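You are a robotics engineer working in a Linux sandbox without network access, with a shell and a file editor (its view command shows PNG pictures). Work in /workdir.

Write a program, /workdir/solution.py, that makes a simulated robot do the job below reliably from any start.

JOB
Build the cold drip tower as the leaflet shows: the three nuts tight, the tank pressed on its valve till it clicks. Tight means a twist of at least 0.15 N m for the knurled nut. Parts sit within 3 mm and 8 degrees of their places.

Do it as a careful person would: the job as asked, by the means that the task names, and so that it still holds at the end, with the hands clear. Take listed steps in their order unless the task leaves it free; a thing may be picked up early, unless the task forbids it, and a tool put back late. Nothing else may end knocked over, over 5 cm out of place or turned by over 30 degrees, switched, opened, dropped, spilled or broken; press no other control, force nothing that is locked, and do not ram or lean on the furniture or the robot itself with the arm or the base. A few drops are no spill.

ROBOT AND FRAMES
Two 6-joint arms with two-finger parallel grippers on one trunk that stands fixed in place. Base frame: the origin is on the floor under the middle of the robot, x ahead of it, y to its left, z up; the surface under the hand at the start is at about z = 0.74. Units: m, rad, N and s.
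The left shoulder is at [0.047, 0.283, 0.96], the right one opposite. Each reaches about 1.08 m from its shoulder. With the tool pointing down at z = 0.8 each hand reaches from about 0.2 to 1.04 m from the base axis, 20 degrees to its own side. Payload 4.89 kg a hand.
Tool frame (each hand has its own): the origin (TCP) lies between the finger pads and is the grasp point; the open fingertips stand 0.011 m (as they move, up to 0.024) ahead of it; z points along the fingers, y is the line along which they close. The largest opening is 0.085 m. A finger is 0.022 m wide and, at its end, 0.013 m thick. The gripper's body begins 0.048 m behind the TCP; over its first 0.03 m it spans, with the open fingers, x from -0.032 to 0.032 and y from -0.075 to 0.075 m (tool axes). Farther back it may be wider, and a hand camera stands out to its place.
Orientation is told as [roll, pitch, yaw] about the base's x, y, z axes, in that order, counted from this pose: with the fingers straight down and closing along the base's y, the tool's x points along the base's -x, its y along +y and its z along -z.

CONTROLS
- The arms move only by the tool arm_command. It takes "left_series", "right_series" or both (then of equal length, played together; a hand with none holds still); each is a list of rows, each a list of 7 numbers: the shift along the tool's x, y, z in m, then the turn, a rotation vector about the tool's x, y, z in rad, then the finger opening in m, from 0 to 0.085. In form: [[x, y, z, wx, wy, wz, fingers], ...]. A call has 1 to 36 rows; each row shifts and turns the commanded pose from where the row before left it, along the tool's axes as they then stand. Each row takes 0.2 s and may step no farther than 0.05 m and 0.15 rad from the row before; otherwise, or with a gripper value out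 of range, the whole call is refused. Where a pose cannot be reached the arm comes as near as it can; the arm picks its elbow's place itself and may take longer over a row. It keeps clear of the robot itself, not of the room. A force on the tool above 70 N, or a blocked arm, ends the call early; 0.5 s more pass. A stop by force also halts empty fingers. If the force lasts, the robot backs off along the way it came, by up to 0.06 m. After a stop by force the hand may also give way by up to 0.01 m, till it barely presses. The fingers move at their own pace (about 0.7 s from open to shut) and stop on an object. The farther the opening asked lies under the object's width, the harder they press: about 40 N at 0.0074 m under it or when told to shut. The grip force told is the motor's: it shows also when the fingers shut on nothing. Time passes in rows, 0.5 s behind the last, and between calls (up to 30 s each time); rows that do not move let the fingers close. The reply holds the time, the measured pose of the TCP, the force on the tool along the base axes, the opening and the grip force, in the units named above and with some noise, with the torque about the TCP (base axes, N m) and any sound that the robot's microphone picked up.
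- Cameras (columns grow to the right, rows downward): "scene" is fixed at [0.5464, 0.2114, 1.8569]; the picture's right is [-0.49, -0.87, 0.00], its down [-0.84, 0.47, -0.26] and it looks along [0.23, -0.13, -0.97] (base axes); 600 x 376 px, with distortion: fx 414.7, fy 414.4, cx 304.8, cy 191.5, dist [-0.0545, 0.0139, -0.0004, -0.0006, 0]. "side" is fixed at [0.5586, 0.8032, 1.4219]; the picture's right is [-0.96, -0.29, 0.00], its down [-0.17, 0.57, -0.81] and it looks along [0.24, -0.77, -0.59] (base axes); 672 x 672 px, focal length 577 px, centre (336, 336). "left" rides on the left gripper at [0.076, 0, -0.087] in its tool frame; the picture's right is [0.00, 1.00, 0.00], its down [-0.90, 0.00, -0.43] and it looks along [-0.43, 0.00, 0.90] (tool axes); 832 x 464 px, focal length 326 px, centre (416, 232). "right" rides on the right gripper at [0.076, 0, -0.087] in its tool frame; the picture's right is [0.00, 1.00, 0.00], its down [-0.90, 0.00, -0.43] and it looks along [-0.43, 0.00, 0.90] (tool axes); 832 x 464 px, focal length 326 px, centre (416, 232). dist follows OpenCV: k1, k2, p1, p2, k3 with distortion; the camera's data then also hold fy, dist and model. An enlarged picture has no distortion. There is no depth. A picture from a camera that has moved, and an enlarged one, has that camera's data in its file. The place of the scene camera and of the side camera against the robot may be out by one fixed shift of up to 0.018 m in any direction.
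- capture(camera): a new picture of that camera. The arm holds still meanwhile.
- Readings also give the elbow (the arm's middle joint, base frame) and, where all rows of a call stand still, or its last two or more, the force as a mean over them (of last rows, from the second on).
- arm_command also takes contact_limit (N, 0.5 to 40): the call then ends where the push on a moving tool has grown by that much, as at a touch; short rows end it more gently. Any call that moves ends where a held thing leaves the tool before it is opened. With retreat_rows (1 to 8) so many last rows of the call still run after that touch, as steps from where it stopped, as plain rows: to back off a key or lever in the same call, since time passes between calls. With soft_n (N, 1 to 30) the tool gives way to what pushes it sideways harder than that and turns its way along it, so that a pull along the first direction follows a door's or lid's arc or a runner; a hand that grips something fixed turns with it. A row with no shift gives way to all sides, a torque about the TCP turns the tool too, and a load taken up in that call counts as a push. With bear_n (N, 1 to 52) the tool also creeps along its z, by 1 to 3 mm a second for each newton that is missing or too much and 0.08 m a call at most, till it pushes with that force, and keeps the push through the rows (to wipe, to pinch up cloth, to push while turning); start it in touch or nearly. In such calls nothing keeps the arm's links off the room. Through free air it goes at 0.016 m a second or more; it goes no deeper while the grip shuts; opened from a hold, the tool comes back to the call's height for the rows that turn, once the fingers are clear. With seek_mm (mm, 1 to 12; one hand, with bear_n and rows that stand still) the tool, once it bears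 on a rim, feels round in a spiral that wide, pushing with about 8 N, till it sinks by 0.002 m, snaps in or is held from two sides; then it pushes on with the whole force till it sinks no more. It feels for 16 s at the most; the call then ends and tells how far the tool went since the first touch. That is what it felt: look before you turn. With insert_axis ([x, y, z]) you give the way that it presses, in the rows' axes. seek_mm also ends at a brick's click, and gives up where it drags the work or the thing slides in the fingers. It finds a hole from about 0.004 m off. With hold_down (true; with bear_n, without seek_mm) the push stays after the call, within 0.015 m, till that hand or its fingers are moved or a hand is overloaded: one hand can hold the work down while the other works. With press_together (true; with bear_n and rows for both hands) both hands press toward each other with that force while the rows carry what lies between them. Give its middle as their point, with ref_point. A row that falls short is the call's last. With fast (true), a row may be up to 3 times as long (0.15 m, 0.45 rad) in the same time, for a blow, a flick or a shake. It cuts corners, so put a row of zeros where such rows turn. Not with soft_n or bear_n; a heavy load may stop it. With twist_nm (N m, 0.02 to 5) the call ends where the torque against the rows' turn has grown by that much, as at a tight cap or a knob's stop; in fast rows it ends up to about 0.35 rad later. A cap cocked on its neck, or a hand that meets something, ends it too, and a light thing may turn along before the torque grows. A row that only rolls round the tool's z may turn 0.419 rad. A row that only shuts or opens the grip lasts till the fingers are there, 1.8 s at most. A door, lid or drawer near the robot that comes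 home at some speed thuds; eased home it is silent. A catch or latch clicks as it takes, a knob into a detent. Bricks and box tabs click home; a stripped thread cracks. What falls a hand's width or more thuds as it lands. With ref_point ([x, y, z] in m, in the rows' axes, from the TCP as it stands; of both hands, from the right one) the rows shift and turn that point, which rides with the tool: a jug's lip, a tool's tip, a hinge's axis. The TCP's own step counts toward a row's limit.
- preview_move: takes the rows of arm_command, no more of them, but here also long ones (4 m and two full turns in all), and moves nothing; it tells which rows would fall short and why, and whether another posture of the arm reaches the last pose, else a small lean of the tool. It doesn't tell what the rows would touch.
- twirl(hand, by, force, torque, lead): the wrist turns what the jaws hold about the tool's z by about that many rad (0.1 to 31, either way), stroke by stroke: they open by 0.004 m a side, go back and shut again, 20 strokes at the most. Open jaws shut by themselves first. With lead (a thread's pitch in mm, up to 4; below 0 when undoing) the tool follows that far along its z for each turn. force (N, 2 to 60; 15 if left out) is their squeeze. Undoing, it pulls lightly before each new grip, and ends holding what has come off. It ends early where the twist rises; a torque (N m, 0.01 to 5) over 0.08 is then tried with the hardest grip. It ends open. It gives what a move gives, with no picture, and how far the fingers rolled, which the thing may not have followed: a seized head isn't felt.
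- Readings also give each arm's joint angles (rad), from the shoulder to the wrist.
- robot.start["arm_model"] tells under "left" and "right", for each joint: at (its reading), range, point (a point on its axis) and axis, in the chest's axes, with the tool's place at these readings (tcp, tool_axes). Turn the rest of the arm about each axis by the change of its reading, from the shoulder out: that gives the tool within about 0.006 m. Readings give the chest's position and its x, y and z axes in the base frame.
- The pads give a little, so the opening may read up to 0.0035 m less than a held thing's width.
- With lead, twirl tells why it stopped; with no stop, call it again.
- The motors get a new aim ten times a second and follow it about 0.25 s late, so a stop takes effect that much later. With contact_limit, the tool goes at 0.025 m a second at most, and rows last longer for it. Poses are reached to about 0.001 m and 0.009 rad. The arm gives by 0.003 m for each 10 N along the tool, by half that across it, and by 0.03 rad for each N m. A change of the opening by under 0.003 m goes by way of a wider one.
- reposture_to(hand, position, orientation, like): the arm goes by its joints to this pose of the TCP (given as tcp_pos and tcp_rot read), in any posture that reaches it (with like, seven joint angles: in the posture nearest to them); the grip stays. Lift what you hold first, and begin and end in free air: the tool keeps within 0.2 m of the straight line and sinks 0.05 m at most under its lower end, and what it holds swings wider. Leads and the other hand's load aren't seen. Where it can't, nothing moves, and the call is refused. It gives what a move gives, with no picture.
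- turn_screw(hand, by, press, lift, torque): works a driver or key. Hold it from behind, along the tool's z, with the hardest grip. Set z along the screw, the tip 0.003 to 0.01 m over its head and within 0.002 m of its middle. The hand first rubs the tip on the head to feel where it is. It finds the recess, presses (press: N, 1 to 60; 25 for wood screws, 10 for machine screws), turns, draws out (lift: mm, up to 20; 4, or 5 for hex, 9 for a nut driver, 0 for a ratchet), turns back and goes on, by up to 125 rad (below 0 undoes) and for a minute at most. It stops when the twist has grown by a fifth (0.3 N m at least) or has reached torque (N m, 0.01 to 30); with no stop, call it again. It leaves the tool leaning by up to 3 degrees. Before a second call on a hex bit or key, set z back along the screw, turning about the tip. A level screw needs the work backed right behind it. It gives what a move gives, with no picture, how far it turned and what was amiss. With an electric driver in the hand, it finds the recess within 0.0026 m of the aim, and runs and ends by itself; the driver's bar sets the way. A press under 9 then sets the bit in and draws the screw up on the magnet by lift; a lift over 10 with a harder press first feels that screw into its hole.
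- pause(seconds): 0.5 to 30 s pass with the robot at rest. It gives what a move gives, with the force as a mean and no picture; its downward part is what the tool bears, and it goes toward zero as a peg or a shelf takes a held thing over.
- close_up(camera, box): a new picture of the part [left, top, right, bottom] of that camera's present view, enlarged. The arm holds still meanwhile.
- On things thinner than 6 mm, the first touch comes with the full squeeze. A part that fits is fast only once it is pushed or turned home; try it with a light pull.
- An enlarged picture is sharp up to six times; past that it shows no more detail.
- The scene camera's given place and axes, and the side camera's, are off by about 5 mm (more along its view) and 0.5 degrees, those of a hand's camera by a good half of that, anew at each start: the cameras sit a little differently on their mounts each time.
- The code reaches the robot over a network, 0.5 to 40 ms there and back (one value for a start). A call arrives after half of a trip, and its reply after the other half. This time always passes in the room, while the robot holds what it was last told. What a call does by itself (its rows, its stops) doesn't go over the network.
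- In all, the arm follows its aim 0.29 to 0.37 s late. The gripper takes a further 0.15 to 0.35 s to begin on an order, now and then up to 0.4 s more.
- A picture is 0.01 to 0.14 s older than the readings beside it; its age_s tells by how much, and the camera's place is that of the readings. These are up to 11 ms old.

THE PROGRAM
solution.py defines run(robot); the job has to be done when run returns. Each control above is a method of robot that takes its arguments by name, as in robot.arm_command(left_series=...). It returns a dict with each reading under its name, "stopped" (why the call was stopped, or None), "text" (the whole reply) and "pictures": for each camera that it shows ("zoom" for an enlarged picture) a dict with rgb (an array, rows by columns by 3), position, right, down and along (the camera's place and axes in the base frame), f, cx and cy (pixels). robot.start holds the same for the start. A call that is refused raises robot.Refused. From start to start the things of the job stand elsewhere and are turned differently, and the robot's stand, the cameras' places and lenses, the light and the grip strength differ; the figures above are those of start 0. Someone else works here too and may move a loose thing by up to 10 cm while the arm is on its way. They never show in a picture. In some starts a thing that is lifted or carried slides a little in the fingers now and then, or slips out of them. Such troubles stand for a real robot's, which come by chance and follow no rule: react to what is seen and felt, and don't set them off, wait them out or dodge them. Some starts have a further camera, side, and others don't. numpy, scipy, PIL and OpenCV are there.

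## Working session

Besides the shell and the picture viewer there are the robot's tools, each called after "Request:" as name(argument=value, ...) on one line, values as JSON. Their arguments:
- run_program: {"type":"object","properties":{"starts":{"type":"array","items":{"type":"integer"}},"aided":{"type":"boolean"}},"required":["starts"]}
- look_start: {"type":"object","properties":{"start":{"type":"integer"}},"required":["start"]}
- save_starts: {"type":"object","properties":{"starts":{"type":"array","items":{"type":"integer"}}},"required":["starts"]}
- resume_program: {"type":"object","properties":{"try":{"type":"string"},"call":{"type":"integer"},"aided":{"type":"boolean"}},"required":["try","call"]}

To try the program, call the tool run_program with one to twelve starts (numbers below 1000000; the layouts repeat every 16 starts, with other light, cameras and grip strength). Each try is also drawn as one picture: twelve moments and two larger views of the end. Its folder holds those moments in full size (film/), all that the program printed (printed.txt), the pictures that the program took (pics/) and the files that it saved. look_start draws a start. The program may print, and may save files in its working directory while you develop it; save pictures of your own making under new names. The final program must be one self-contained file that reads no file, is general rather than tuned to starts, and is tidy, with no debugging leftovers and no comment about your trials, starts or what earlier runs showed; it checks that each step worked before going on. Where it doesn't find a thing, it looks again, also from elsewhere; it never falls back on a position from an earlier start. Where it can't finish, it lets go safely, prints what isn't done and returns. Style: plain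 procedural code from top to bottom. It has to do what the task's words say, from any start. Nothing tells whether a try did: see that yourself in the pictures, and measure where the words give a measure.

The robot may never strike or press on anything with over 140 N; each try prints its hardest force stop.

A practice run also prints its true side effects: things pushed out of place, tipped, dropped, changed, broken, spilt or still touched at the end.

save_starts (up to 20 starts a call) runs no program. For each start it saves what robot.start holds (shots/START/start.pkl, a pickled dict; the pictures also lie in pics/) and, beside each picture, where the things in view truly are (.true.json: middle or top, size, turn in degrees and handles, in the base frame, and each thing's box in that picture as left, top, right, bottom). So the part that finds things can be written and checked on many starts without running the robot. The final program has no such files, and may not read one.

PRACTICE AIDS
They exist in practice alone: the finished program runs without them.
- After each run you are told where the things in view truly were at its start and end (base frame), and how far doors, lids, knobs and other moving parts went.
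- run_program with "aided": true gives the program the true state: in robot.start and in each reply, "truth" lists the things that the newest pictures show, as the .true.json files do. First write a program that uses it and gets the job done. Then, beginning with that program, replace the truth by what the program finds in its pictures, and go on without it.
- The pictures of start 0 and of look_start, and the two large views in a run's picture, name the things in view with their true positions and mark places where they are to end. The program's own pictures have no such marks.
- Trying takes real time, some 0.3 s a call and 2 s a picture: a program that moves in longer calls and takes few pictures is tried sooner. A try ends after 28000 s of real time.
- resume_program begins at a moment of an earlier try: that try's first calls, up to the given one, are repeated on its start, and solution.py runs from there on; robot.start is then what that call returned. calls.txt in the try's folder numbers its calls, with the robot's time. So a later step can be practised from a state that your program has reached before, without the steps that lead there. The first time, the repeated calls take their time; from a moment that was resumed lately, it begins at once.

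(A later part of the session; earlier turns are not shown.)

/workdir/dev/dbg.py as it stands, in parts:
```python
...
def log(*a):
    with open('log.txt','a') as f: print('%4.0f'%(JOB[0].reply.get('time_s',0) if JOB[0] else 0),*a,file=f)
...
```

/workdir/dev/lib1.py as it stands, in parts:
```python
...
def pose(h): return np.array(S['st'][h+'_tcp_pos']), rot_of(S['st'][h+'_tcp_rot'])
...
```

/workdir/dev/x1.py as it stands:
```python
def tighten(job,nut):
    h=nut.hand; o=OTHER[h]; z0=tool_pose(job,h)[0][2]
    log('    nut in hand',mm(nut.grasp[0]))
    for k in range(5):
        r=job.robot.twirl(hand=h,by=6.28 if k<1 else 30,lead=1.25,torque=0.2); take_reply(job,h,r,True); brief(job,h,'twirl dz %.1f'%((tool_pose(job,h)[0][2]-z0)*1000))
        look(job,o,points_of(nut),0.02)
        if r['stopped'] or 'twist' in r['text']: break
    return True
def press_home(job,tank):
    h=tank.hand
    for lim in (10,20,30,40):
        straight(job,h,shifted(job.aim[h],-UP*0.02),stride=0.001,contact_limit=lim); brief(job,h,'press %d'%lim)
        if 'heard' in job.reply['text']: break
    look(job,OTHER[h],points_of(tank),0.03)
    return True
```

```bash
cd /workdir; cat > dev/lg.sh <<'E'
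#!/bin/bash
# lg.sh run [from-pattern] [lines]
f=/workdir/runs/$1/log.txt
sed 's/ True / /; s/\[-0\.0/[0.0/g; s/ -0\.0/ 0.0/g; s/stopped in row [0-9]* ([a-z]* hand): //; s/; the commanded pose[^"]*//; s/the force on the tool changed by as much as was asked/contact/' $f | grep -A${3:-400} -m1 "${2:-SURVEY}" | cut -c1-${4:-200}
E
chmod +x dev/lg.sh; dev/lg.sh 022_start27 "MOVE carafe" 125 | grep -v "=> [a-z]"
```

```text
 100 == MOVE carafe [785.8 -253.4 745.7] y0.0 l0.9 to [736.0 56.4 759.7] y-89.7 l0.0
 117   pick right tilt 0 c82 c86 gap 0.0582 29.7 d [-1.0 0.5 -1.0]
 126   meas3 H79 b85 moved [-0.3 -0.4 0.7] seat moved [-0.4 -0.3 0.0] off [-2.0 0.3 21.1] y0.0 l0.2 TRUE[0.4 0.5 -0.9] y-60 l0
 132   meas4 H74 b85 moved [0.0 0.0 -0.2] seat moved [0.0 0.1 0.1] off [-0.3 -0.1 8.4] y0.0 l0.1 TRUE[0.7 -0.2 -0.2] y-60 l0
 141   lower [0.1 0.4 0.3] from [-0.2 0.0 8.5] F [0.1, -0.3, 0.6] stop
 145   meas5 c76 b85 moved [0.3 0.1 0.1] seat moved [0.0 -0.3 -0.1] off [0.2 0.4 0.3] y0.0 l0.3 TRUE[0.1 0.7 0.0] y-60 l0
 145 == MOVE dark leg [928.7 -85.8 746.1] y90.0 l0.0 to [791.8 56.4 759.8] y-89.5 l0.0
 166   pick right tilt 30 d97 d97 gap 0.0097 30.2 d [-0.9 -0.1 -1.4]
 174   meas6 H94 b84 moved [0.1 0.0 0.8] seat moved [-0.1 0.1 -0.2] off [0.2 -0.7 29.3] y0.1 l0.0 TRUE[0.1 0.2 0.1] y-89 l0
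 182   meas7 H92 b83 moved [0.0 -0.5 -0.1] seat moved [-0.1 -0.2 0.0] off [-0.4 -0.5 16.6] y0.2 l0.2 TRUE[-0.2 0.2 -0.3] y-89 l0
 194   lower [0.5 -0.3 0.6] from [0.0 0.3 16.0] F [-0.7, -0.6, 8.3] free
 198   meas8 d91 b88 moved [0.3 0.0 0.5] seat moved [0.0 0.1 -0.1] off [0.3 -0.1 0.6] y0.1 l0.1 TRUE[0.1 -0.2 -0.1] y-89 l0
 198 == MOVE dark leg [928.4 -165.4 745.8] y90.0 l0.0 to [715.2 108.1 759.4] y-89.6 l0.0
 220   pick right tilt 15 d97 d96 gap 0.0099 30.0 d [-0.6 0.3 -1.7]
 236   meas9 H95 b90 moved [-0.3 -0.3 0.7] seat moved [0.5 -0.1 0.4] off [-2.7 -1.4 28.3] y0.1 l0.6 TRUE[1.0 0.4 -0.1] y-89 l0
 244   meas10 H94 b92 moved [-0.1 -0.3 0.2] seat moved [-0.1 -0.1 0.1] off [0.0 0.5 16.8] y-0.0 l0.3 TRUE[0.4 0.6 -0.6] y-89 l0
 257   lower [-0.9 0.3 0.6] from [-0.6 0.2 16.4] F [0.1, -0.4, 10.0] free
 260   meas11 d93 b91 moved [-0.2 0.2 0.1] seat moved [-0.1 0.0 0.0] off [-0.1 0.2 0.1] y0.2 l0.1 TRUE[-0.4 -0.1 0.0] y-89 l0
 260 == MOVE dark leg [928.5 -245.8 746.3] y90.0 l0.0 to [716.3 3.5 760.0] y-89.6 l0.0
 283   pick right tilt 15 d96 d97 gap 0.0102 29.9 d [-0.1 1.3 -2.7]
 294   meas12 H91 b88 moved [-0.8 -0.6 1.4] seat moved [0.0 0.4 0.1] off [-1.5 -1.2 30.2] y0.0 l0.4 TRUE[0.3 0.3 -0.3] y-89 l0
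 303   meas13 H99 b82 moved [0.0 -0.3 -0.1] seat moved [0.1 -0.2 -0.4] off [-0.1 0.6 17.1] y0.5 l0.2 TRUE[0.8 0.7 -0.7] y-89 l0
 316   lower [0.3 0.4 0.7] from [-0.2 0.2 15.9] F [-1.2, -2.3, 8.9] free
 319   meas14 d94 b90 moved [0.1 0.4 0.7] seat moved [-0.1 0.1 0.2] off [0.2 0.2 0.6] y0.4 l0.1 TRUE[0.6 0.9 -0.4] y-89 l0
 319 == MOVE dark deck [858.1 429.8 761.0] y-90.1 l0.3 to [735.6 56.5 860.5] y-89.6 l0.0
 342   pick left tilt 0 d96 d94 gap 0.0464 24.8 d [-0.4 -0.3 -0.1]
 353   meas15 H83 b90 d83 d94 d94 moved [-0.8 0.6 0.5] seat moved [0.3 -0.1 0.0] off [-1.8 1.8 38.1] y0.9 l0.5 TRUE[0.8 0.5 -1.6] y-89 l1
 361   meas16 H84 b80 d88 d98 d94 moved [0.1 0.0 0.0] seat moved [0.2 0.1 -0.1] off [-0.5 -0.7 26.5] y0.1 l0.4 TRUE[1.3 0.2 -2.0] y-90 l1
 372   lower [0.0 0.2 0.5] from [0.2 -0.1 26.9] F [-0.1, -0.5, 0.4] stop
 376   meas17 d86 b84 d80 d91 d84 moved [-0.2 0.0 0.2] seat moved [-0.3 -0.3 0.2] off [0.1 0.3 0.0] y-0.0 l0.1 TRUE[0.1 0.5 -0.7] y-90 l0
 376 == MOVE cup [694.8 -246.4 745.6] y0.0 l0.7 to [735.9 56.5 846.4] y-89.8 l0.0
 398   pick right tilt 0 c88 c88 gap 0.0458 28.2 d [0.9 0.7 -1.5]
 406   meas18 H80 d87 moved [-0.4 -0.7 1.5] seat moved [-0.1 -0.3 -0.2] off [-2.9 0.0 41.4] y0.0 l0.2 TRUE[0.1 0.7 -0.7] y-140 l1
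 414   meas19 H76 d89 moved [0.0 0.1 0.0] seat moved [0.1 0.1 0.0] off [0.2 -0.2 27.0] y0.0 l0.1 TRUE[0.0 -0.2 -1.2] y-140 l1
 424   lower [0.0 -0.5 -0.2] from [0.1 0.0 27.1] F [1.0, -0.3, 1.4] stop
 428   meas20 c77 d85 moved [0.5 -0.2 -0.1] seat moved [-0.2 0.1 0.1] off [0.7 -0.3 -0.2] y0.0 l0.7 TRUE[-0.3 -0.1 -1.0] y-140 l0
 428 == MOVE sieve [797.0 -90.4 747.0] y-0.0 l0.6 to [736.3 56.1 851.0] y30.3 l0.0
 448   pick right tilt 0 s84 s86 gap 0.0117 29.9 d [-1.0 -0.7 -2.1]
 457   meas21 H87 d87 c77 moved [-0.2 -0.4 1.8] seat moved [0.1 -0.2 -0.3] off [-1.2 -0.9 77.7] y0.0 l0.6 TRUE[0.9 1.0 -1.4] y-4 l1
 461   meas22 H79 d86 c79 moved [-0.1 0.2 -0.1] seat moved [0.0 0.1 0.4] off [-0.1 0.3 63.1] y0.0 l0.3 TRUE[0.7 0.7 -1.2] y-4 l1
 478   lower [-1.1 0.8 13.0] from [0.3 0.0 63.9] F [0.2, -0.4, 0.9] stop
 481   meas23 s97 d86 c76 moved [-1.2 0.7 -1.0] seat moved [0.0 -0.1 -0.3] off [-1.3 0.8 -0.7] y0.0 l0.2 TRUE[0.8 0.4 -1.1] y-2 l0
 481 == MOVE plate [756.9 235.6 741.4] y-0.0 l0.8 to [735.8 55.8 906.2] y30.3 l0.0
 502   pick False left tilt 0 p82 p90 gap 0.0324 0.1 d [0.4 0.2 -2.1]
 536   look_again plate p4 p5 p90 [819.7 166.0 741.5] y0.0 l0.3
 536   pick False left tilt 0  gap 0.0852 0.0 d [62.5 -69.8 2.2]
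 558   pick left tilt 30 p68 p72 gap 0.0139 27.5 d [-0.7 -0.5 -2.0]
 571   meas24 H67 d88 c65 moved [-1.6 0.0 1.3] seat moved [-0.4 0.3 -0.2] off [-1.3 0.6 22.9] y0.0 l0.6 TRUE[0.9 0.3 -0.9] y-122 l1
 576   meas25 H64 d79 c68 moved [0.2 0.2 0.3] seat moved [0.1 -0.1 0.3] off [0.2 0.2 8.1] y0.0 l0.6 TRUE[1.2 -0.2 -0.4] y-122 l0
 587   lower [0.4 0.4 -0.2] from [0.4 0.2 8.1] F [-0.1, 0.8, 0.9] stop
 590   meas26 p60 d88 c82 moved [-0.2 -0.3 -0.5] seat moved [-0.2 -0.2 0.3] off [-0.1 -0.1 -0.8] y0.0 l0.6 TRUE[0.7 0.4 -0.8] y-122 l0
 590 == MOVE pale leg [865.9 -85.5 746.4] y90.1 l0.0 to [790.6 56.2 870.5] y90.8 l0.0
 613   pick right tilt 15 p96 p96 gap 0.0201 29.9 d [-0.1 -0.4 -1.5]
 621   meas27 H98 d97 d88 moved [-0.1 0.4 0.1] seat moved [0.8 0.0 -0.2] off [-2.5 0.3 29.8] y0.3 l0.3 TRUE[1.1 0.5 -0.1] y-89 l0
 629   meas28 H100 d96 d91 moved [-0.3 0.0 0.0] seat moved [0.0 -0.3 0.0] off [0.7 0.3 16.0] y0.5 l0.2 TRUE[0.9 0.8 -0.3] y-89 l0
 637   lower [0.1 0.0 -0.1] from [0.1 -0.1 17.2] F [-0.6, 0.4, 7.0] free
 642   meas29 p96 d93 d0 moved [0.4 -0.3 -0.3] seat moved [0.4 -0.3 -0.2] off [0.0 0.1 -0.1] y0.2 l0.1 TRUE[0.2 0.3 0.0] y-90 l0
 642 == MOVE pale leg [866.1 -165.5 746.7] y90.1 l0.0 to [715.2 107.7 869.5] y90.7 l0.0
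 663   pick right tilt 0 p99 p98 gap 0.0197 28.1 d [-0.3 0.4 -0.8]
 673   meas30 H96 d89 d91 moved [0.1 -0.2 -0.2] seat moved [0.3 0.9 1.3] off [-2.4 -1.0 28.3] y-0.0 l0.3 TRUE[0.9 0.3 -1.1] y-89 l0
 678   meas31 H96 d90 d84 moved [-0.3 0.2 -0.1] seat moved [-0.3 0.0 0.1] off [0.0 0.0 16.2] y-0.2 l0.3 TRUE[0.8 0.3 -1.1] y-89 l0
 690   lower [0.2 0.0 -0.6] from [0.1 0.5 16.3] F [-1.4, -0.4, 7.1] free
 694   meas32 p96 d92 d97 moved [0.3 0.0 -0.6] seat moved [0.1 -0.1 0.1] off [0.3 0.0 -0.6] y-0.0 l0.1 TRUE[0.4 0.3 -0.4] y-89 l0
 694 == MOVE pale leg [866.2 -245.7 746.6] y90.1 l0.0 to [716.3 3.6 870.7] y90.1 l0.0
 712   pick right tilt 0 p98 p96 gap 0.0195 28.1 d [0.3 1.3 -0.2]
 720   meas33 H96 d95 d81 moved [-0.1 0.0 -0.9] seat moved [0.0 0.6 -0.3] off [-0.7 -0.5 30.1] y0.0 l0.8 TRUE[1.4 0.3 -0.5] y-90 l1
 728   meas34 H95 d92 d84 moved [0.2 0.0 0.4] seat moved [-0.2 0.1 0.4] off [-0.8 0.0 16.8] y-0.2 l0.2 TRUE[0.6 0.6 -0.6] y-90 l0
 741   lower [0.8 0.0 -0.3] from [0.9 -0.3 16.6] F [-0.6, 0.2, 7.4] free
 745   meas35 p93 d93 d84 moved [0.5 -0.1 -0.2] seat moved [0.2 0.2 -0.2] off [0.3 -0.2 0.0] y-0.0 l0.1 TRUE[0.3 -0.3 -0.6] y-89 l0
 745 == MOVE pale deck [708.0 429.4 761.6] y-90.1 l1.2 to [735.9 56.6 954.9] y-89.6 l0.0
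 764   pick left tilt 45 p93 p97 gap 0.0602 26.4 d [-1.4 -0.1 -0.9]
 777   meas36 H83 d100 p93 p94 p92 moved [-0.6 -0.5 -0.5] seat moved [-0.4 -0.3 -0.4] off [-0.9 0.2 36.4] y2.1 l0.3 TRUE[0.3 0.9 0.2] y-88 l0
 786   meas37 H83 d90 p96 p94 p95 moved [0.1 0.3 0.0] seat moved [0.0 0.3 -0.1] off [0.3 0.5 24.6] y0.1 l0.1 TRUE[0.1 1.0 0.0] y-90 l0
 799   lower [0.1 0.2 0.0] from [0.7 0.7 24.6] F [1.1, 0.0, 0.6] stop
 803   meas38 p79 d89 p85 p96 p93 moved [0.2 0.3 0.2] seat moved [-0.1 -0.3 0.4] off [0.3 0.6 -0.2] y-0.0 l0.2 TRUE[0.1 0.3 0.5] y-90 l0
 803 == MOVE nut [935.1 210.6 739.6] y-0.6 l5.2 to [791.5 56.0 965.0] y91.0 l0.0
 828   pick left tilt 0 n65 n84 gap 0.022 26.0 d [-1.3 -0.2 -1.4]
 836   meas39 H84 p82 p88 moved [-2.6 -0.3 2.7] seat moved [0.8 0.3 0.2] off [-3.5 -0.2 27.7] y0.0 l1.3 
 844   meas40 H84 p81 p90 moved [-0.1 -0.2 0.1] seat moved [0.4 0.1 -0.1] off [-1.2 -1.0 14.6] y0.0 l0.4 
 853   lower [-0.7 0.5 12.5] from [-0.7 0.6 15.6] F [0.0, -0.6, 1.2] stop
 854   meas41 H78 p78 p77 moved [-0.1 0.0 -0.1] seat moved [-0.3 -0.2 0.0] off [-0.4 0.8 17.7] y0.0 l0.7 
 862   meas42 H82 p89 p94 moved [0.0 0.0 0.0] seat moved [-0.6 -0.2 0.3] off [0.8 0.0 14.3] y0.0 l0.4 
 868   lower [-0.6 0.1 6.4] from [-0.2 0.0 14.6] F [-0.6, -1.2, 1.3] stop
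 869   meas43 H83 p37 p46 moved [0.6 0.0 -0.2] seat moved [0.0 0.0 0.0] off [0.4 0.0 17.4] y0.0 l0.2 
 875   meas44 H82 p38 p44 moved [-0.7 -0.1 0.0] seat moved [0.0 0.0 0.0] off [-1.2 0.9 14.5] y0.0 l0.1 
 885   lower [-0.5 0.7 6.2] from [-0.3 1.3 14.4] F [0.8, -0.4, 1.0] stop
 886   meas45 H82 p37 p49 moved [0.5 0.5 0.0] seat moved [0.0 0.0 0.0] off [0.3 1.7 17.9] y0.0 l0.5 
 889   meas46 H84 p41 p54 moved [0.3 -0.1 0.0] seat moved [0.0 0.0 0.0] off [1.3 -0.3 14.9] y0.0 l0.2 
 899   lower [1.0 0.0 5.6] from [0.4 0.3 14.2] F [-1.2, -0.1, 1.0] stop
 901   meas47 H84 p35 p40 moved [-0.4 0.0 0.0] seat moved [0.0 0.0 0.0] off [0.6 -0.2 18.5] y0.0 l0.2 
 903   meas48 H84 p39 p54 moved [0.2 -0.4 0.2] seat moved [0.0 0.0 0.0] off [-0.6 -0.7 15.3] y0.0 l0.5 
 913   lower [-0.5 -0.9 6.3] from [-0.1 -0.9 14.1] F [0.3, 0.4, 0.6] stop
 914   meas49 H84 p35 p43 moved [0.1 0.2 -0.1] seat moved [0.0 0.0 0.0] off [-0.5 -0.4 17.7] y0.0 l0.2 
 918   meas50 H81 p42 p57 moved [-0.1 0.2 -0.3] seat moved [-0.3 1.1 0.3] off [0.2 -0.1 14.3] y0.0 l0.1 
 925   lower [0.3 0.6 5.7] from [0.1 0.9 13.9] F [-0.4, 0.3, 0.6] stop
 927   meas51 H82 p37 p43 moved [0.1 -0.2 0.2] seat moved [0.0 0.0 0.0] off [0.5 0.4 18.3] y0.0 l0.4 
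 927   => False nut [792.0 57.4 984.0] y-14.0 l0.4 seat [0.5 0.4 18.3]
 927 == MOVE nut [792.0 57.4 984.0] y-14.0 l0.4 to [724.0 -160.0 745.0] y-14.0 l0.0
 930   => False nut [792.0 57.4 984.0] y-14.0 l0.4 seat [68.0 217.4 239.0]
 930 == MOVE nut [792.0 57.4 984.0] y-14.0 l0.4 to [724.0 -208.0 745.0] y-14.0 l0.0
 930   => False nut [792.0 57.4 984.0] y-14.0 l0.4 seat [68.0 265.4 239.0]
 930 == MOVE nut [792.0 57.4 984.0] y-14.0 l0.4 to [688.0 -184.0 745.0] y-14.0 l0.0
 930   => False nut [792.0 57.4 984.0] y-14.0 l0.4 seat [104.0 241.4 239.0]
 930 == MOVE nut [792.0 57.4 984.0] y-14.0 l0.4 to [760.0 -184.0 745.0] y-14.0 l0.0
 930   => False nut [792.0 57.4 984.0] y-14.0 l0.4 seat [32.0 241.4 239.0]
 930 == MOVE nut [792.0 57.4 984.0] y-14.0 l0.4 to [724.0 -460.0 740.0] y-14.0 l0.0
 930   => False nut [792.0 57.4 984.0] y-14.0 l0.4 seat [68.0 517.4 244.0]
 930 == MOVE nut [792.0 57.4 984.0] y-14.0 l0.4 to [688.0 -136.0 745.0] y-14.0 l0.0
 930   => False nut [792.0 57.4 984.0] y-14.0 l0.4 seat [104.0 193.4 239.0]
 930 == MOVE nut [792.0 57.4 984.0] y-14.0 l0.4 to [796.0 -160.0 745.0] y-14.0 l0.0
 930   => False nut [792.0 57.4 984.0] y-14.0 l0.4 seat [-4.0 217.4 239.0]
 930 == MOVE nut [792.0 57.4 984.0] y-14.0 l0.4 to [796.0 -208.0 745.0] y-14.0 l0.0
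 930   => False nut [792.0 57.4 984.0] y-14.0 l0.4 seat [-4.0 265.4 239.0]
 934     ! left ['heard: thud, thud, thud, thud']
```

```bash
cd /workdir; dev/lg.sh 022_start22 "MOVE sieve" 26 170; echo; dev/lg.sh 022_start23 "MOVE sieve" 11 170; dev/lg.sh 022_start23 "MOVE nut" 28 170; grep -c lower runs/022*/log.txt; grep "!" runs/022*/log.txt | cut -c1-150 | head -20
```

```text
 434 == MOVE sieve [816.3 -175.2 745.9] y0.0 l0.8 to [772.6 91.0 850.1] y15.3 l0.0
 434   => False sieve [816.3 -175.2 745.9] y0.0 l0.8 seat [43.7 -266.3 -104.2]
 434 == MOVE sieve [816.3 -175.2 745.9] y0.0 l0.8 to [724.0 -340.0 745.0] y0.0 l0.0
 456   pick False right tilt 0 s91 s90 gap 0.0301 0.0 d [-0.8 0.1 -0.5]
 491   look_again sieve s1 s0 s98 [783.8 -266.6 745.7] y0.0 l0.7
 491   pick False right tilt 0  gap 0.0853 0.1 d [-31.7 -91.4 0.3]
 507   pick right tilt 0 s89 s87 gap 0.0116 21.8 d [-1.1 0.2 -0.9]
 509   meas21 H89 moved [-0.4 -0.3 1.1] seat moved [0.0 0.0 0.0] off [-0.6 1.6 14.1] y0.0 l0.8 TRUE[-0.4 0.4 -1.1] y-18 l1
 518   lower [-0.5 0.8 1.5] from [-0.5 0.7 2.1] F [0.6, -1.1, -0.8] stop
 521   meas22 s88 moved [0.3 0.4 -0.5] seat moved [0.0 0.0 0.0] off [0.3 0.4 -0.5] y0.0 l0.8 TRUE[-0.3 -0.4 0.5] y-18 l0
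 521   => sieve [724.3 -339.6 744.5] y0.5 l0.8 seat [0.3 0.4 -0.5]
 521 == MOVE sieve [724.3 -339.6 744.5] y0.5 l0.8 to [772.6 91.0 850.1] y15.3 l0.0
 521   => False sieve [724.3 -339.6 744.5] y0.5 l0.8 seat [-48.3 -430.6 -105.6]
 521 == MOVE sieve [724.3 -339.6 744.5] y0.5 l0.8 to [712.0 -328.0 745.0] y0.5 l0.0
 538   pick right tilt 0 s82 s83 gap 0.0118 21.6 d [-0.9 -0.1 0.7]
 539   meas23 H89 moved [-0.1 0.2 0.8] seat moved [0.0 0.0 0.0] off [-0.2 0.6 16.4] y0.0 l1.0 TRUE[0.2 -0.6 -1.4] y-18 l1
 548   lower [0.6 0.0 1.0] from [0.6 -0.1 3.3] F [-0.1, 0.7, 0.8] stop
 551   meas24 s89 moved [0.8 0.2 -0.4] seat moved [0.0 0.0 0.0] off [0.8 0.2 -0.4] y0.0 l0.8 TRUE[-0.8 -0.2 0.4] y-19 l0
 551   => sieve [712.8 -327.8 744.6] y0.0 l0.8 seat [0.8 0.2 -0.4]
 551 == MOVE sieve [712.8 -327.8 744.6] y0.0 l0.8 to [772.6 91.0 850.1] y15.3 l0.0
 551   => False sieve [712.8 -327.8 744.6] y0.0 l0.8 seat [-59.7 -418.8 -105.5]
 554 END cpu 67

 407 == MOVE sieve [791.8 -187.8 746.5] y0.0 l0.6 to [736.6 56.1 849.3] y31.3 l0.0
 427   pick right tilt 0 s84 s83 gap 0.0121 44.2 d [0.8 -0.4 -1.3]
 435   meas22 H83 d87 c75 moved [-0.4 1.1 0.8] seat moved [0.0 0.4 1.0] off [-2.6 1.8 75.5] y0.0 l0.7 TRUE[1.0 -0.4 -1.8] y20 l1
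 443   meas23 H83 d77 c80 moved [0.3 -0.1 0.0] seat moved [0.2 -0.1 0.3] off [-0.6 -0.7 63.1] y0.0 l0.5 TRUE[0.8 0.3 -1.8] y20 l1
 460   lower [-0.1 0.1 13.4] from [0.1 0.5 63.9] F [-0.3, 0.1, 1.1] stop
 464   meas24 s97 d77 c74 moved [0.1 0.3 -0.3] seat moved [0.0 0.1 -0.2] off [0.2 0.3 -0.1] y0.0 l0.3 TRUE[1.1 0.2 -1.3] y22 l0
 464   => sieve [736.9 56.8 850.3] y16.4 l0.3 seat [0.2 0.3 -0.1]
 464 == MOVE plate [785.9 245.5 741.1] y0.0 l0.4 to [736.2 56.3 905.8] y31.2 l0.0
 486   pick left tilt 0 p83 p90 gap 0.0142 39.2 d [-0.2 0.6 -2.6]
 496   meas25 H64 d83 c69 moved [-0.8 0.4 1.4] seat moved [0.0 0.2 0.2] off [-0.7 -0.2 21.0] y0.0 l1.2 TRUE[0.5 -0.2 -1.0] y147 l1
 500   meas26 H72 d90 c77 moved [0.4 -0.2 0.2] seat moved [-0.1 -0.1 0.3] off [0.6 0.0 7.9] y0.0 l0.4 TRUE[0.2 -0.3 -1.2] y147 l1
 511   lower [-0.3 -0.5 -0.4] from [-0.2 0.1 8.3] F [0.8, -0.1, 0.5] stop
 762 == MOVE nut [967.9 239.9 738.7] y-0.0 l5.0 to [792.8 56.3 962.8] y89.9 l0.0
 762   => False nut [967.9 239.9 738.7] y-0.0 l5.0 seat [175.1 183.6 -224.1]
 762 == MOVE nut [967.9 239.9 738.7] y-0.0 l5.0 to [724.0 308.0 745.0] y-0.0 l0.0
 786   pick left tilt 15 n77 n92 gap 0.0236 44.3 d [-1.9 -0.8 -0.2]
 789   meas44 H96 moved [-0.6 0.4 1.1] seat moved [0.0 0.0 0.0] off [-1.3 0.8 14.2] y0.0 l0.4 TRUE[0.3 -0.8 -0.2] y171 l1
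 796   lower [-0.1 -0.3 0.0] from [-0.2 -0.1 3.1] F [0.0, 0.1, 1.1] stop
 799   meas45 n88 moved [0.1 -0.3 -1.5] seat moved [0.0 0.0 0.0] off [0.1 -0.3 -1.5] y0.0 l1.5 TRUE[-0.1 0.3 1.5] y171 l0
 799   => nut [724.1 307.7 743.5] y-0.1 l1.5 seat [0.1 -0.3 -1.5]
 799 == MOVE nut [724.1 307.7 743.5] y-0.1 l1.5 to [792.8 56.3 962.8] y89.9 l0.0
 810   pick left tilt 0 n88 n92 gap 0.0136 0.0 d [-0.2 0.1 0.5]
 812     ! left ['the held thing left the tool
 812     ! travel failed left [792.8 56.3 1019.1] the held thing left the tool
 841   look_again nut n89 [724.3 308.5 744.0] y-0.0 l1.7
 862   pick left tilt 0 n79 n87 gap 0.0225 44.1 d [-1.7 -0.7 0.0]
 871   meas46 H85 p82 p80 moved [-0.4 -0.1 1.0] seat moved [0.0 -0.7 -0.7] off [-2.5 -0.8 30.5] y0.0 l0.8 TRUE[0.7 0.1 -0.6] y143 l2
 875   meas47 H82 p79 p95 moved [0.2 -0.1 -0.2] seat moved [0.3 0.1 0.2] off [-0.2 -0.3 14.4] y0.0 l0.4 TRUE[1.2 0.5 -0.7] y143 l2
 884   lower [-0.7 0.4 8.6] from [-0.1 0.2 14.9] F [-0.9, 0.4, -0.2] stop
 886   meas48 H83 p36 p61 moved [0.1 0.1 -0.5] seat moved [0.4 -0.4 0.9] off [-0.7 0.1 16.0] y0.0 l0.6 TRUE[0.3 0.6 -0.2] y143 l1
 893   meas49 H81 p38 p55 moved [0.3 -0.2 0.0] seat moved [0.0 0.0 0.0] off [0.6 0.3 15.0] y0.0 l0.8 TRUE[0.0 0.4 -0.2] y143 l2
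 900   lower [-0.1 0.3 7.4] from [0.2 -0.2 14.1] F [-0.4, 0.5, 0.8] stop
 902   meas50 H81 p35 p44 moved [-1.2 0.5 0.5] seat moved [0.0 0.0 0.0] off [-1.4 0.9 18.6] y0.0 l0.7 TRUE[1.0 -0.2 0.2] y143 l1
 909   meas51 H76 p39 p68 moved [0.6 -0.8 -0.3] seat moved [0.0 -0.2 0.1] off [0.4 0.1 14.4] y0.0 l0.9 TRUE[0.2 0.8 0.3] y143 l1
 918   lower [0.8 0.2 7.8] from [0.7 0.9 14.1] F [-1.3, 0.7, 0.5] stop
 920   meas52 H82 p35 p42 moved [0.0 0.9 -0.3] seat moved [0.0 0.0 0.0] off [0.6 1.2 17.8] y0.0 l1.4 TRUE[0.0 -0.3 -0.1] y142 l1
 924   meas53 H81 p36 p48 moved [-0.1 -0.4 0.2] seat moved [0.0 0.0 0.0] off [1.0 -0.6 14.5] y0.0 l0.2 TRUE[0.7 0.5 0.2] y142 l2
 930   lower [0.7 0.2 8.2] from [0.8 -0.4 14.2] F [-0.1, 1.1, 0.1] stop
 932   meas54 H79 p35 p37 moved [-0.3 0.0 0.2] seat moved [0.0 0.0 0.0] off [0.1 -0.1 18.5] y0.0 l1.1 TRUE[0.5 0.0 -0.8] y142 l2
 939   meas55 H84 p40 p38 moved [0.8 -0.3 -0.5] seat moved [0.0 0.0 0.0] off [0.7 -1.7 14.2] y0.0 l0.6 TRUE[0.0 0.6 0.5] y142 l1
 944   lower [-1.6 -0.5 7.3] from [-0.9 -0.7 14.9] F [-1.1, -0.2, 0.2] stop
runs/022_start22/log.txt:9
runs/022_start23/log.txt:24
runs/022_start27/log.txt:19
runs/022_start23/log.txt: 812     ! left ['stopped in row 1 (left hand): the held thing left the tool; the commanded pose is now the measured one']
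runs/022_start23/log.txt: 812     ! travel failed left [792.8 56.3 1019.1] stopped in row 1 (left hand): the held thing left the tool; the commanded p
runs/022_start23/log.txt: 971     ! left ['heard: thud']
runs/022_start23/log.txt: 973     ! left ['stopped in row 8 (left hand): the held thing left the tool; the commanded pose is now the measured one']
runs/022_start23/log.txt: 973     ! travel failed left [727.3 308.1 790.3] stopped in row 8 (left hand): the held thing left the tool; the commanded p
runs/022_start23/log.txt:1100     ! left ['stopped: the grip shut on nothing']
runs/022_start27/log.txt: 934     ! left ['heard: thud, thud, thud, thud']
```

```bash
cd /workdir; ls dev; wc -l dev/p*.py dev/dbg.py dev/x1.py; cat dev/p0_head.py dev/p1_shapes.py dev/p2_fit.py
```

```text
cal.pkl
cal.py
cal2.pkl
dbg.py
e1.py
e10.py
e11.py
e12.py
e13.py
e14.py
e2.py
e3.py
e4.py
e5.py
e6.py
e7.py
e8.py
e9.py
ed.py
lg.sh
lib0.py
lib1.py
lib2.py
meas.py
meas2.py
mk.sh
mont.py
p0_head.py
p1_shapes.py
p2_fit.py
p3_arm.py
p4_look.py
p4b_find.py
p5_grasp.py
p6_survey.py
p7_handle.py
p8_steps.py
showlog.sh
sl.sh
t1.py
t10.py
t11.py
t12.py
t13.py
t14.py
t15.py
t16.py
t17.py
t2.py
t3.py
t4.py
t5.py
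t6.py
t7.py
t8.py
t9.py
tools.py
util.py
x1.py
   63 dev/p0_head.py
  115 dev/p1_shapes.py
  163 dev/p2_fit.py
  236 dev/p3_arm.py
   80 dev/p4_look.py
  139 dev/p4b_find.py
  103 dev/p5_grasp.py
   96 dev/p6_survey.py
  187 dev/p7_handle.py
  163 dev/p8_steps.py
   68 dev/dbg.py
   15 dev/x1.py
 1428 total
"""Builds the cold drip tower in the order of its leaflet, with both arms and both hand cameras."""
from types import SimpleNamespace

import cv2
import numpy as np
from scipy import ndimage
from scipy.spatial.distance import cdist
from scipy.spatial.transform import Rotation

MM = 0.001
EYE = np.eye(3)
UP = EYE[2]
TABLE = 0.74
SIDE = {'left': 1, 'right': -1}
OTHER = {'left': 'right', 'right': 'left'}


# ---------------------------------------------------------------- poses: (position, rotation matrix)

def turn(vector):
    return Rotation.from_rotvec(vector).as_matrix()


def turn_of(matrix):
    return Rotation.from_matrix(matrix).as_rotvec()


def unit(v):
    return v / np.maximum(np.linalg.norm(v, axis=-1, keepdims=True), 1e-12)


def upright(x, y, z, yaw=0.0):
    return np.array([x, y, z], float), turn(UP * yaw)


def chain(a, b):
    return a[0] + a[1] @ b[0], a[1] @ b[1]


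def inverse(a):
    return -a[1].T @ a[0], a[1].T


def shifted(pose, by):
    return pose[0] + by, pose[1]


def placed(pose, points):
    return np.asarray(points) @ pose[1].T + pose[0]


def yaw_of(pose):
    return np.arctan2(pose[1][1, 0], pose[1][0, 0])


def lean_of(pose):
    return np.arccos(np.clip(pose[1][2, 2], -1, 1))


def wrap(angle, period=2 * np.pi):
    return (angle + period / 2) % period - period / 2


# ---------------------------------------------------------------- the parts, as stacks of prisms (sizes in mm)

SOLID, HOLE = 0, 1


def slab(half_x, half_y, corner, z0, z1, at=(0, 0), kind=SOLID):
    return (kind,) + tuple(v * MM for v in (at[0], at[1], half_x, half_y, corner, z0, z1))


def disc(radius, z0, z1, at=(0, 0), kind=SOLID):
    return slab(radius, radius, radius, z0, z1, at, kind)


POSTS = [(0, 56.1), (-52.2, -20), (52.2, -20)]
SHAPES = {
    'base': [slab(75, 67.5, 14, 2, 20, (0, 15.5)), disc(35.1, 20, 26.2), disc(30.9, 20, 26.2, kind=HOLE)]
    + [slab(4.9, 4.9, 0.3, 20, 32.6, at) for at in POSTS] + [slab(3.5, 3.5, 0.3, 34, 34, at) for at in POSTS],
    'carafe': [disc(29, 0, 76), disc(29.1, 52, 68), disc(26, 4, 76, kind=HOLE)],
    'dark leg': [disc(10, 0, 100), slab(5, 5, 0.3, 100, 122.6), slab(3.7, 3.7, 0.3, 124, 124)],
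    'dark deck': [slab(69, 56, 11, 0, 10, (0, 17.1)), disc(23.55, 0, 10, kind=HOLE)]
    + [slab(5.5, 5.5, 0.2, 0, 10, at, HOLE) for at in POSTS],
    'cup': [disc(22.9, 0.5, 66), disc(28, 24.3, 29.3), disc(20.2, 4, 66, kind=HOLE)],
    'sieve': [disc(18.8, 0, 3.1), disc(2, 3.1, 41.7), disc(6, 41.7, 53.5)],
    'plate': [disc(18.8, 0, 5.6), disc(24.6, 5.6, 8.4), disc(6.9, 8.4, 22.2)],
    'pale leg': [disc(10, 0, 85), disc(2.9, 85, 105.5), disc(2, 107, 107)],
    'pale deck': [slab(69, 56, 11, 0, 10, (0, 17.1)), disc(8.3, 0, 10, kind=HOLE)]
    + [disc(3.8, 0, 10, at, HOLE) for at in POSTS],
    'nut': [disc(8.3, 0, 5.8), disc(12, 5.8, 16), disc(3.6, 16, 16, kind=HOLE)],
    'valve': [disc(2, 0, 0), disc(7.7, 5, 20.4), disc(15.9, 20.4, 31.8), disc(6.9, 31.8, 41.4)],
    'tank': [disc(18.1, 0, 10.5), disc(29, 10.5, 76.5), disc(26.5, 15, 76.5, kind=HOLE)],
    'lid': [disc(24, 0, 5.8), disc(29.7, 5.8, 8.7), disc(6.9, 8.7, 22.5)],
}
ANGULAR = ('base', 'dark deck', 'pale deck', 'dark leg')


def prism_distance(prism, points):
    """Signed distance from points to one prism, in the frame of its part."""
    _, x, y, half_x, half_y, corner, z0, z1 = prism
    dx = np.abs(points[..., 0] - x) - (half_x - corner)
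    dy = np.abs(points[..., 1] - y) - (half_y - corner)
    side = np.hypot(np.maximum(dx, 0), np.maximum(dy, 0)) + np.minimum(np.maximum(dx, dy), 0) - corner
    end = np.maximum(z0 - points[..., 2], points[..., 2] - z1)
    return np.hypot(np.maximum(side, 0), np.maximum(end, 0)) + np.minimum(np.maximum(side, end), 0)


def perimeter(prism):
    _, x, y, half_x, half_y, corner, _, _ = prism
    angle = (np.arange(97) + 0.5) * np.pi / 48
    way = np.stack([np.cos(angle), np.sin(angle)], 1)
    return np.sign(way) * [half_x - corner, half_y - corner] + corner * way + [x, y]


def outline(prism):
    """Evenly spaced points round a prism, and the tangents there."""
    line = perimeter(prism)
    along = np.concatenate([[0], np.cumsum(np.linalg.norm(np.diff(line, axis=0), axis=1))])
    count = int(along[-1] / np.clip(along[-1] / 60, 1.5 * MM, 4 * MM))
    at = (np.arange(count) + 0.5) * along[-1] / count
    ahead, behind = (np.stack([np.interp(at + step, along, line[:, k]) for k in (0, 1)], 1) for step in (0.3 * MM, -0.3 * MM))
    return (ahead + behind) / 2, unit(ahead - behind)


def model_edges(shape, eye):
    """Points and tangents on the rims of a shape and on its side outlines as seen from the eye."""
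    points, tangents = [], []
    for prism in shape:
        kind, x, y, _, _, _, z0, z1 = prism
        rim, way = outline(prism)
        for z in {z0, z1}:
            points.append(np.column_stack([rim, np.full(len(rim), z)]))
            tangents.append(np.column_stack([way, np.zeros(len(rim))]))
        if kind != HOLE and z1 - z0 > 3 * MM and prism_distance(prism, np.array([eye[0], eye[1], z0 + MM])) > 5 * MM:
            line = perimeter(prism)
            bearing = wrap(np.arctan2(line[:, 1] - eye[1], line[:, 0] - eye[0]) - np.arctan2(y - eye[1], x - eye[0]))
            heights = np.arange(z0 + MM, z1 - 0.5 * MM, np.clip((z1 - z0) / 12, MM, 3 * MM))
            for corner in line[[bearing.argmin(), bearing.argmax()]]:
                points.append(np.column_stack([np.tile(corner, (len(heights), 1)), heights]))
                tangents.append(np.tile(UP, (len(heights), 1)))
    return np.vstack(points), np.vstack(tangents)


def bounds(shape):
    """A box round a shape."""
    return (SOLID, 0, 0, max(abs(p[1]) + p[3] for p in shape), max(abs(p[2]) + p[4] for p in shape), 0,
            min(p[6] for p in shape), max(p[7] for p in shape))


def middle_of(thing):
    return UP * bounds(thing.shape)[7] / 2


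def box_crossing(prism, points, rays):
    """At what shares of their lengths the rays from the points enter and leave the box round a prism."""
    _, x, y, half_x, half_y, _, z0, z1 = prism
    ends = (np.array([[[x - half_x, y - half_y, z0]], [[x + half_x, y + half_y, z1]]]) - points) / (rays + 1e-12)
    return np.maximum(ends.min(0).max(1), 0.003), np.minimum(ends.max(0).min(1), 1)


def hidden(points, eye, shape, pose):
    """Which of the points the shape hides from the eye."""
    points, eye = placed(inverse(pose), points), placed(inverse(pose), eye)
    rays, result = eye - points, np.zeros(len(points), bool)
    if np.less(*box_crossing(bounds(shape), points, rays)).any():
        for k, prism in enumerate(shape):
            enter, leave = box_crossing(prism, points, rays)
            through = (enter < leave) & ~result
            if prism[0] == SOLID and through.any():
                samples = points[through, None] + rays[through, None] * np.linspace(enter[through], leave[through], 12).T[..., None]
                inside = prism_distance(prism, samples) < -0.1 * MM
                for hole in shape[k:]:
                    if hole[0] == HOLE:
                        inside &= prism_distance(hole, samples) > 0.1 * MM
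                result[through] = inside.any(1)
    return result

# ---------------------------------------------------------------- fitting a shape to the edges in pictures

PROFILE = np.linspace(-1, 1, 61)
FLAT = np.array([1, 1, 0, 0, 0, 1])


def on_mount(pose, error):
    """A camera's pose, corrected for how it sits on its mount."""
    return chain(pose, (error[:3], turn(error[3:])))


def project(picture, points):
    local = placed(inverse(picture['camera']), points)
    pixels = local[..., :2] / np.maximum(local[..., 2:], 1e-3) * picture['f'] + [picture['cx'] - 0.5, picture['cy'] - 0.5]
    return pixels.astype(np.float32)


def in_view(picture, points, blockers):
    height, width = picture['image'].shape[:2]
    pixels = project(picture, points)
    seen = ((pixels > 4) & (pixels < [width - 5, height - 5])).all(1)
    for shape, pose in blockers:
        if seen.any():
            seen[seen] = ~hidden(points[seen], picture['camera'][0], shape, pose)
    return seen


def sample(image, pixels):
    return cv2.remap(image, pixels[..., 0], pixels[..., 1], cv2.INTER_LINEAR, borderMode=cv2.BORDER_REPLICATE)


def visible_edges(picture, shape, pose, others):
    """The shape's edge points that this picture shows, with their tangents, in the shape's frame."""
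    eye = picture['camera'][0]
    points, tangents = model_edges(shape, placed(inverse(pose), eye))
    seen = in_view(picture, placed(pose, points), [(shape, pose)] + list(others) + picture['hands'])
    seen &= np.linalg.norm(np.cross(unit(placed(pose, points) - eye), tangents @ pose[1].T), axis=1) > 0.2
    return points[seen], tangents[seen]


def edge_profiles(picture, edges, pose, span):
    """For each edge point: its place, its normal across the view, and the edge strength along that normal."""
    points, tangents = placed(pose, edges[0]), edges[1] @ pose[1].T
    rays = points - picture['camera'][0]
    normals = unit(np.cross(rays, tangents))
    pixel = np.linalg.norm(rays, axis=1).mean() / picture['f']
    centre = project(picture, points)
    across = (project(picture, points + normals * MM) - centre)[:, None] / MM
    along = unit(project(picture, points + tangents * MM) - centre)[:, None]
    line = centre[:, None] + across * (PROFILE * span).astype(np.float32)[:, None]
    half = across * np.float32(max(0.8 * pixel, span / 40))
    stride = np.float32(np.clip(0.5 * MM / pixel, 0.8, 2))
    one, two = (sum(sample(picture['image'], line + sign * half + along * (k * stride)) for k in (-1, 0, 1)) / 3 + 10
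                for sign in (1, -1))
    change = (one - two) / ndimage.uniform_filter1d(one + two, 1 + 2 * int(200 * pixel / span), axis=1)
    grey = change.mean(2)
    strength = np.sqrt(grey ** 2 + 4 * ((change - grey[..., None]) ** 2).sum(2))
    return points, normals, strength / (strength + 0.06)


def edge_offsets(strength, span, width):
    """The offset of the best edge near each model point, and how much it counts."""
    peak = (strength[:, 1:-1] >= strength[:, :-2]) & (strength[:, 1:-1] > strength[:, 2:])
    worth = peak * np.maximum(strength[:, 1:-1] - 0.2, 0) * np.exp(-0.5 * (PROFILE[1:-1] * span / width) ** 2)
    best, rows = worth.argmax(1) + 1, np.arange(len(strength))
    before, at, after = (strength[rows, best + k] for k in (-1, 0, 1))
    part = np.clip(0.5 * (before - after) / np.minimum(before - 2 * at + after, -1e-6), -1, 1)
    return (PROFILE[best] + part * (PROFILE[1] - PROFILE[0])) * span, worth.max(1)


def pixel_size(picture, point):
    return np.linalg.norm(point - picture['camera'][0]) / picture['f']


def fit(pictures, shape, pose, spread, others=(), axes=EYE, pivot=None):
    """Moves a shape onto its edges in the pictures.

    spread gives how far it may be off: three shifts and three turns along the given axes, the turns about the pivot.
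    The result holds the pose, the share of the edge points that found an edge (quality), and the edges found (marks).
    """
    random = np.random.default_rng(0)
    pivot = pose[0] if pivot is None else pivot
    spread = np.asarray(spread, float)
    basis = (np.kron(np.eye(2), axes) * spread)[:, spread > 0]
    state = np.zeros(basis.shape[1])

    def moved():
        step = basis @ state
        return pivot + step[:3] + turn(step[3:]) @ (pose[0] - pivot), turn(step[3:]) @ pose[1]

    def measure(span):
        parts = [edge_profiles(picture, edges, moved(), span) for picture, edges in views]
        points, normals, strength = (np.concatenate(column) for column in zip(*parts))
        return points, normals, np.hstack([normals, np.cross(points - pivot - basis[:3] @ state, normals)]) @ basis, strength

    def find_views():
        found = [(picture, visible_edges(picture, shape, moved(), others)) for picture in pictures]
        return [view for view in found if len(view[1][0]) > 8]

    views = find_views()
    if not views:
        return SimpleNamespace(pose=pose, quality=0.0, marks=[])
    fine = max(1.5 * np.mean([pixel_size(picture, pose[0]) for picture, _ in views]), 0.3 * MM)
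    doubt, scale = np.percentile(np.linalg.norm(measure(fine)[2], axis=1), 90), 1.0
    while doubt * scale > 0.7 * fine:
        span = 2.5 * doubt * scale + 2 * fine
        _, _, slopes, strength = measure(span)
        strength = strength - ndimage.uniform_filter1d(strength, 21, axis=1)
        rows = np.arange(0, len(slopes), 1 + len(slopes) // 500)[:, None]
        slopes = (slopes[rows[:, 0]] * 30 / span).astype(np.float32)
        trials = random.normal(size=(500 * min(len(state) - 1, 3) + 300, len(state))) * scale
        trials[0] = 0
        for blur in (2.5, 1.8, 1.2, 0.8):
            smooth = ndimage.gaussian_filter1d(strength, blur, axis=1)
            index = np.clip((slopes @ trials.T.astype(np.float32) + 30.5).astype(np.int32), 0, 60)
            score = smooth[rows, index].mean(0) - 0.002 * ((state + trials) ** 2).sum(1)
            elite = trials[np.argsort(-score)[:20]]
            trials = np.vstack([elite, np.repeat(elite, 15, 0) + random.normal(size=(300, len(state))) * scale * blur / 10])
        state = state + elite[0]
        scale *= 0.35
    views = find_views() or views
    for width in (1.5 * fine, fine, 0.7 * fine, 0.7 * fine):
        points, normals, slopes, strength = measure(3 * fine)
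        offsets, weights = edge_offsets(strength, 3 * fine, width)
        weighted = slopes.T * weights / fine ** 2
        state = state + np.linalg.solve(weighted @ slopes + np.eye(len(state)), weighted @ offsets - state)
    marks, first = [], 0
    for picture, (own_points, tangents) in views:
        part, camera = slice(first, first + len(tangents)), inverse(picture['camera'])
        planes = unit(np.cross(placed(camera, points[part] + normals[part] * offsets[part, None]), tangents @ (camera[1] @ moved()[1]).T))
        marks.append((picture, own_points, planes, weights[part]))
        first += len(tangents)
    return SimpleNamespace(pose=moved(), quality=((weights > 0.05) & (np.abs(offsets) < 0.7 * fine)).mean(), marks=marks)


def adjust(fits, spreads, mount_spread):
    """Makes the fits of several things agree in all pictures, by small moves of the things and of both cameras' mounts.

    The fits get their new poses. Returns each mount's correction.
    """
    spread = np.concatenate([mount_spread, mount_spread] + list(spreads)) + 1e-7
    state = np.zeros(len(spread))
    for loose in (30, 10, 4, 2, 1, 1):
        matrix, vector = np.diag(spread ** -2.0), -state / spread ** 2
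        for k, found in enumerate(fits):
            step = state[12 + 6 * k:18 + 6 * k]
            for picture, own_points, planes, weights in found.marks:
                first = 6 * (picture['hand'] == 'right')
                camera = on_mount(picture['camera'], state[first:first + 6])
                arms = own_points @ (turn(step[3:]) @ found.pose[1]).T
                local, normals = placed(inverse(camera), arms + found.pose[0] + step[:3]), planes @ camera[1].T
                slopes = np.hstack([-planes, -np.cross(local, planes), normals, np.cross(arms, normals)])
                errors, pixel = (local * planes).sum(1), pixel_size(picture, found.pose[0])
                trust = weights / (1 + (errors / (loose * pixel)) ** 2) / (1 + weights.sum() / 30) / (pixel ** 2 / 4 + (0.15 * MM) ** 2)
                index = np.r_[first:first + 6, 12 + 6 * k:18 + 6 * k]
                matrix[np.ix_(index, index)] += slopes.T * trust @ slopes
                vector[index] -= slopes.T @ (trust * errors)
        state += np.linalg.solve(matrix, vector)
    for found, step in zip(fits, state[12:].reshape(-1, 6)):
        found.pose = found.pose[0] + step[:3], turn(step[3:]) @ found.pose[1]
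    return {'left': state[:6], 'right': state[6:12]}
```

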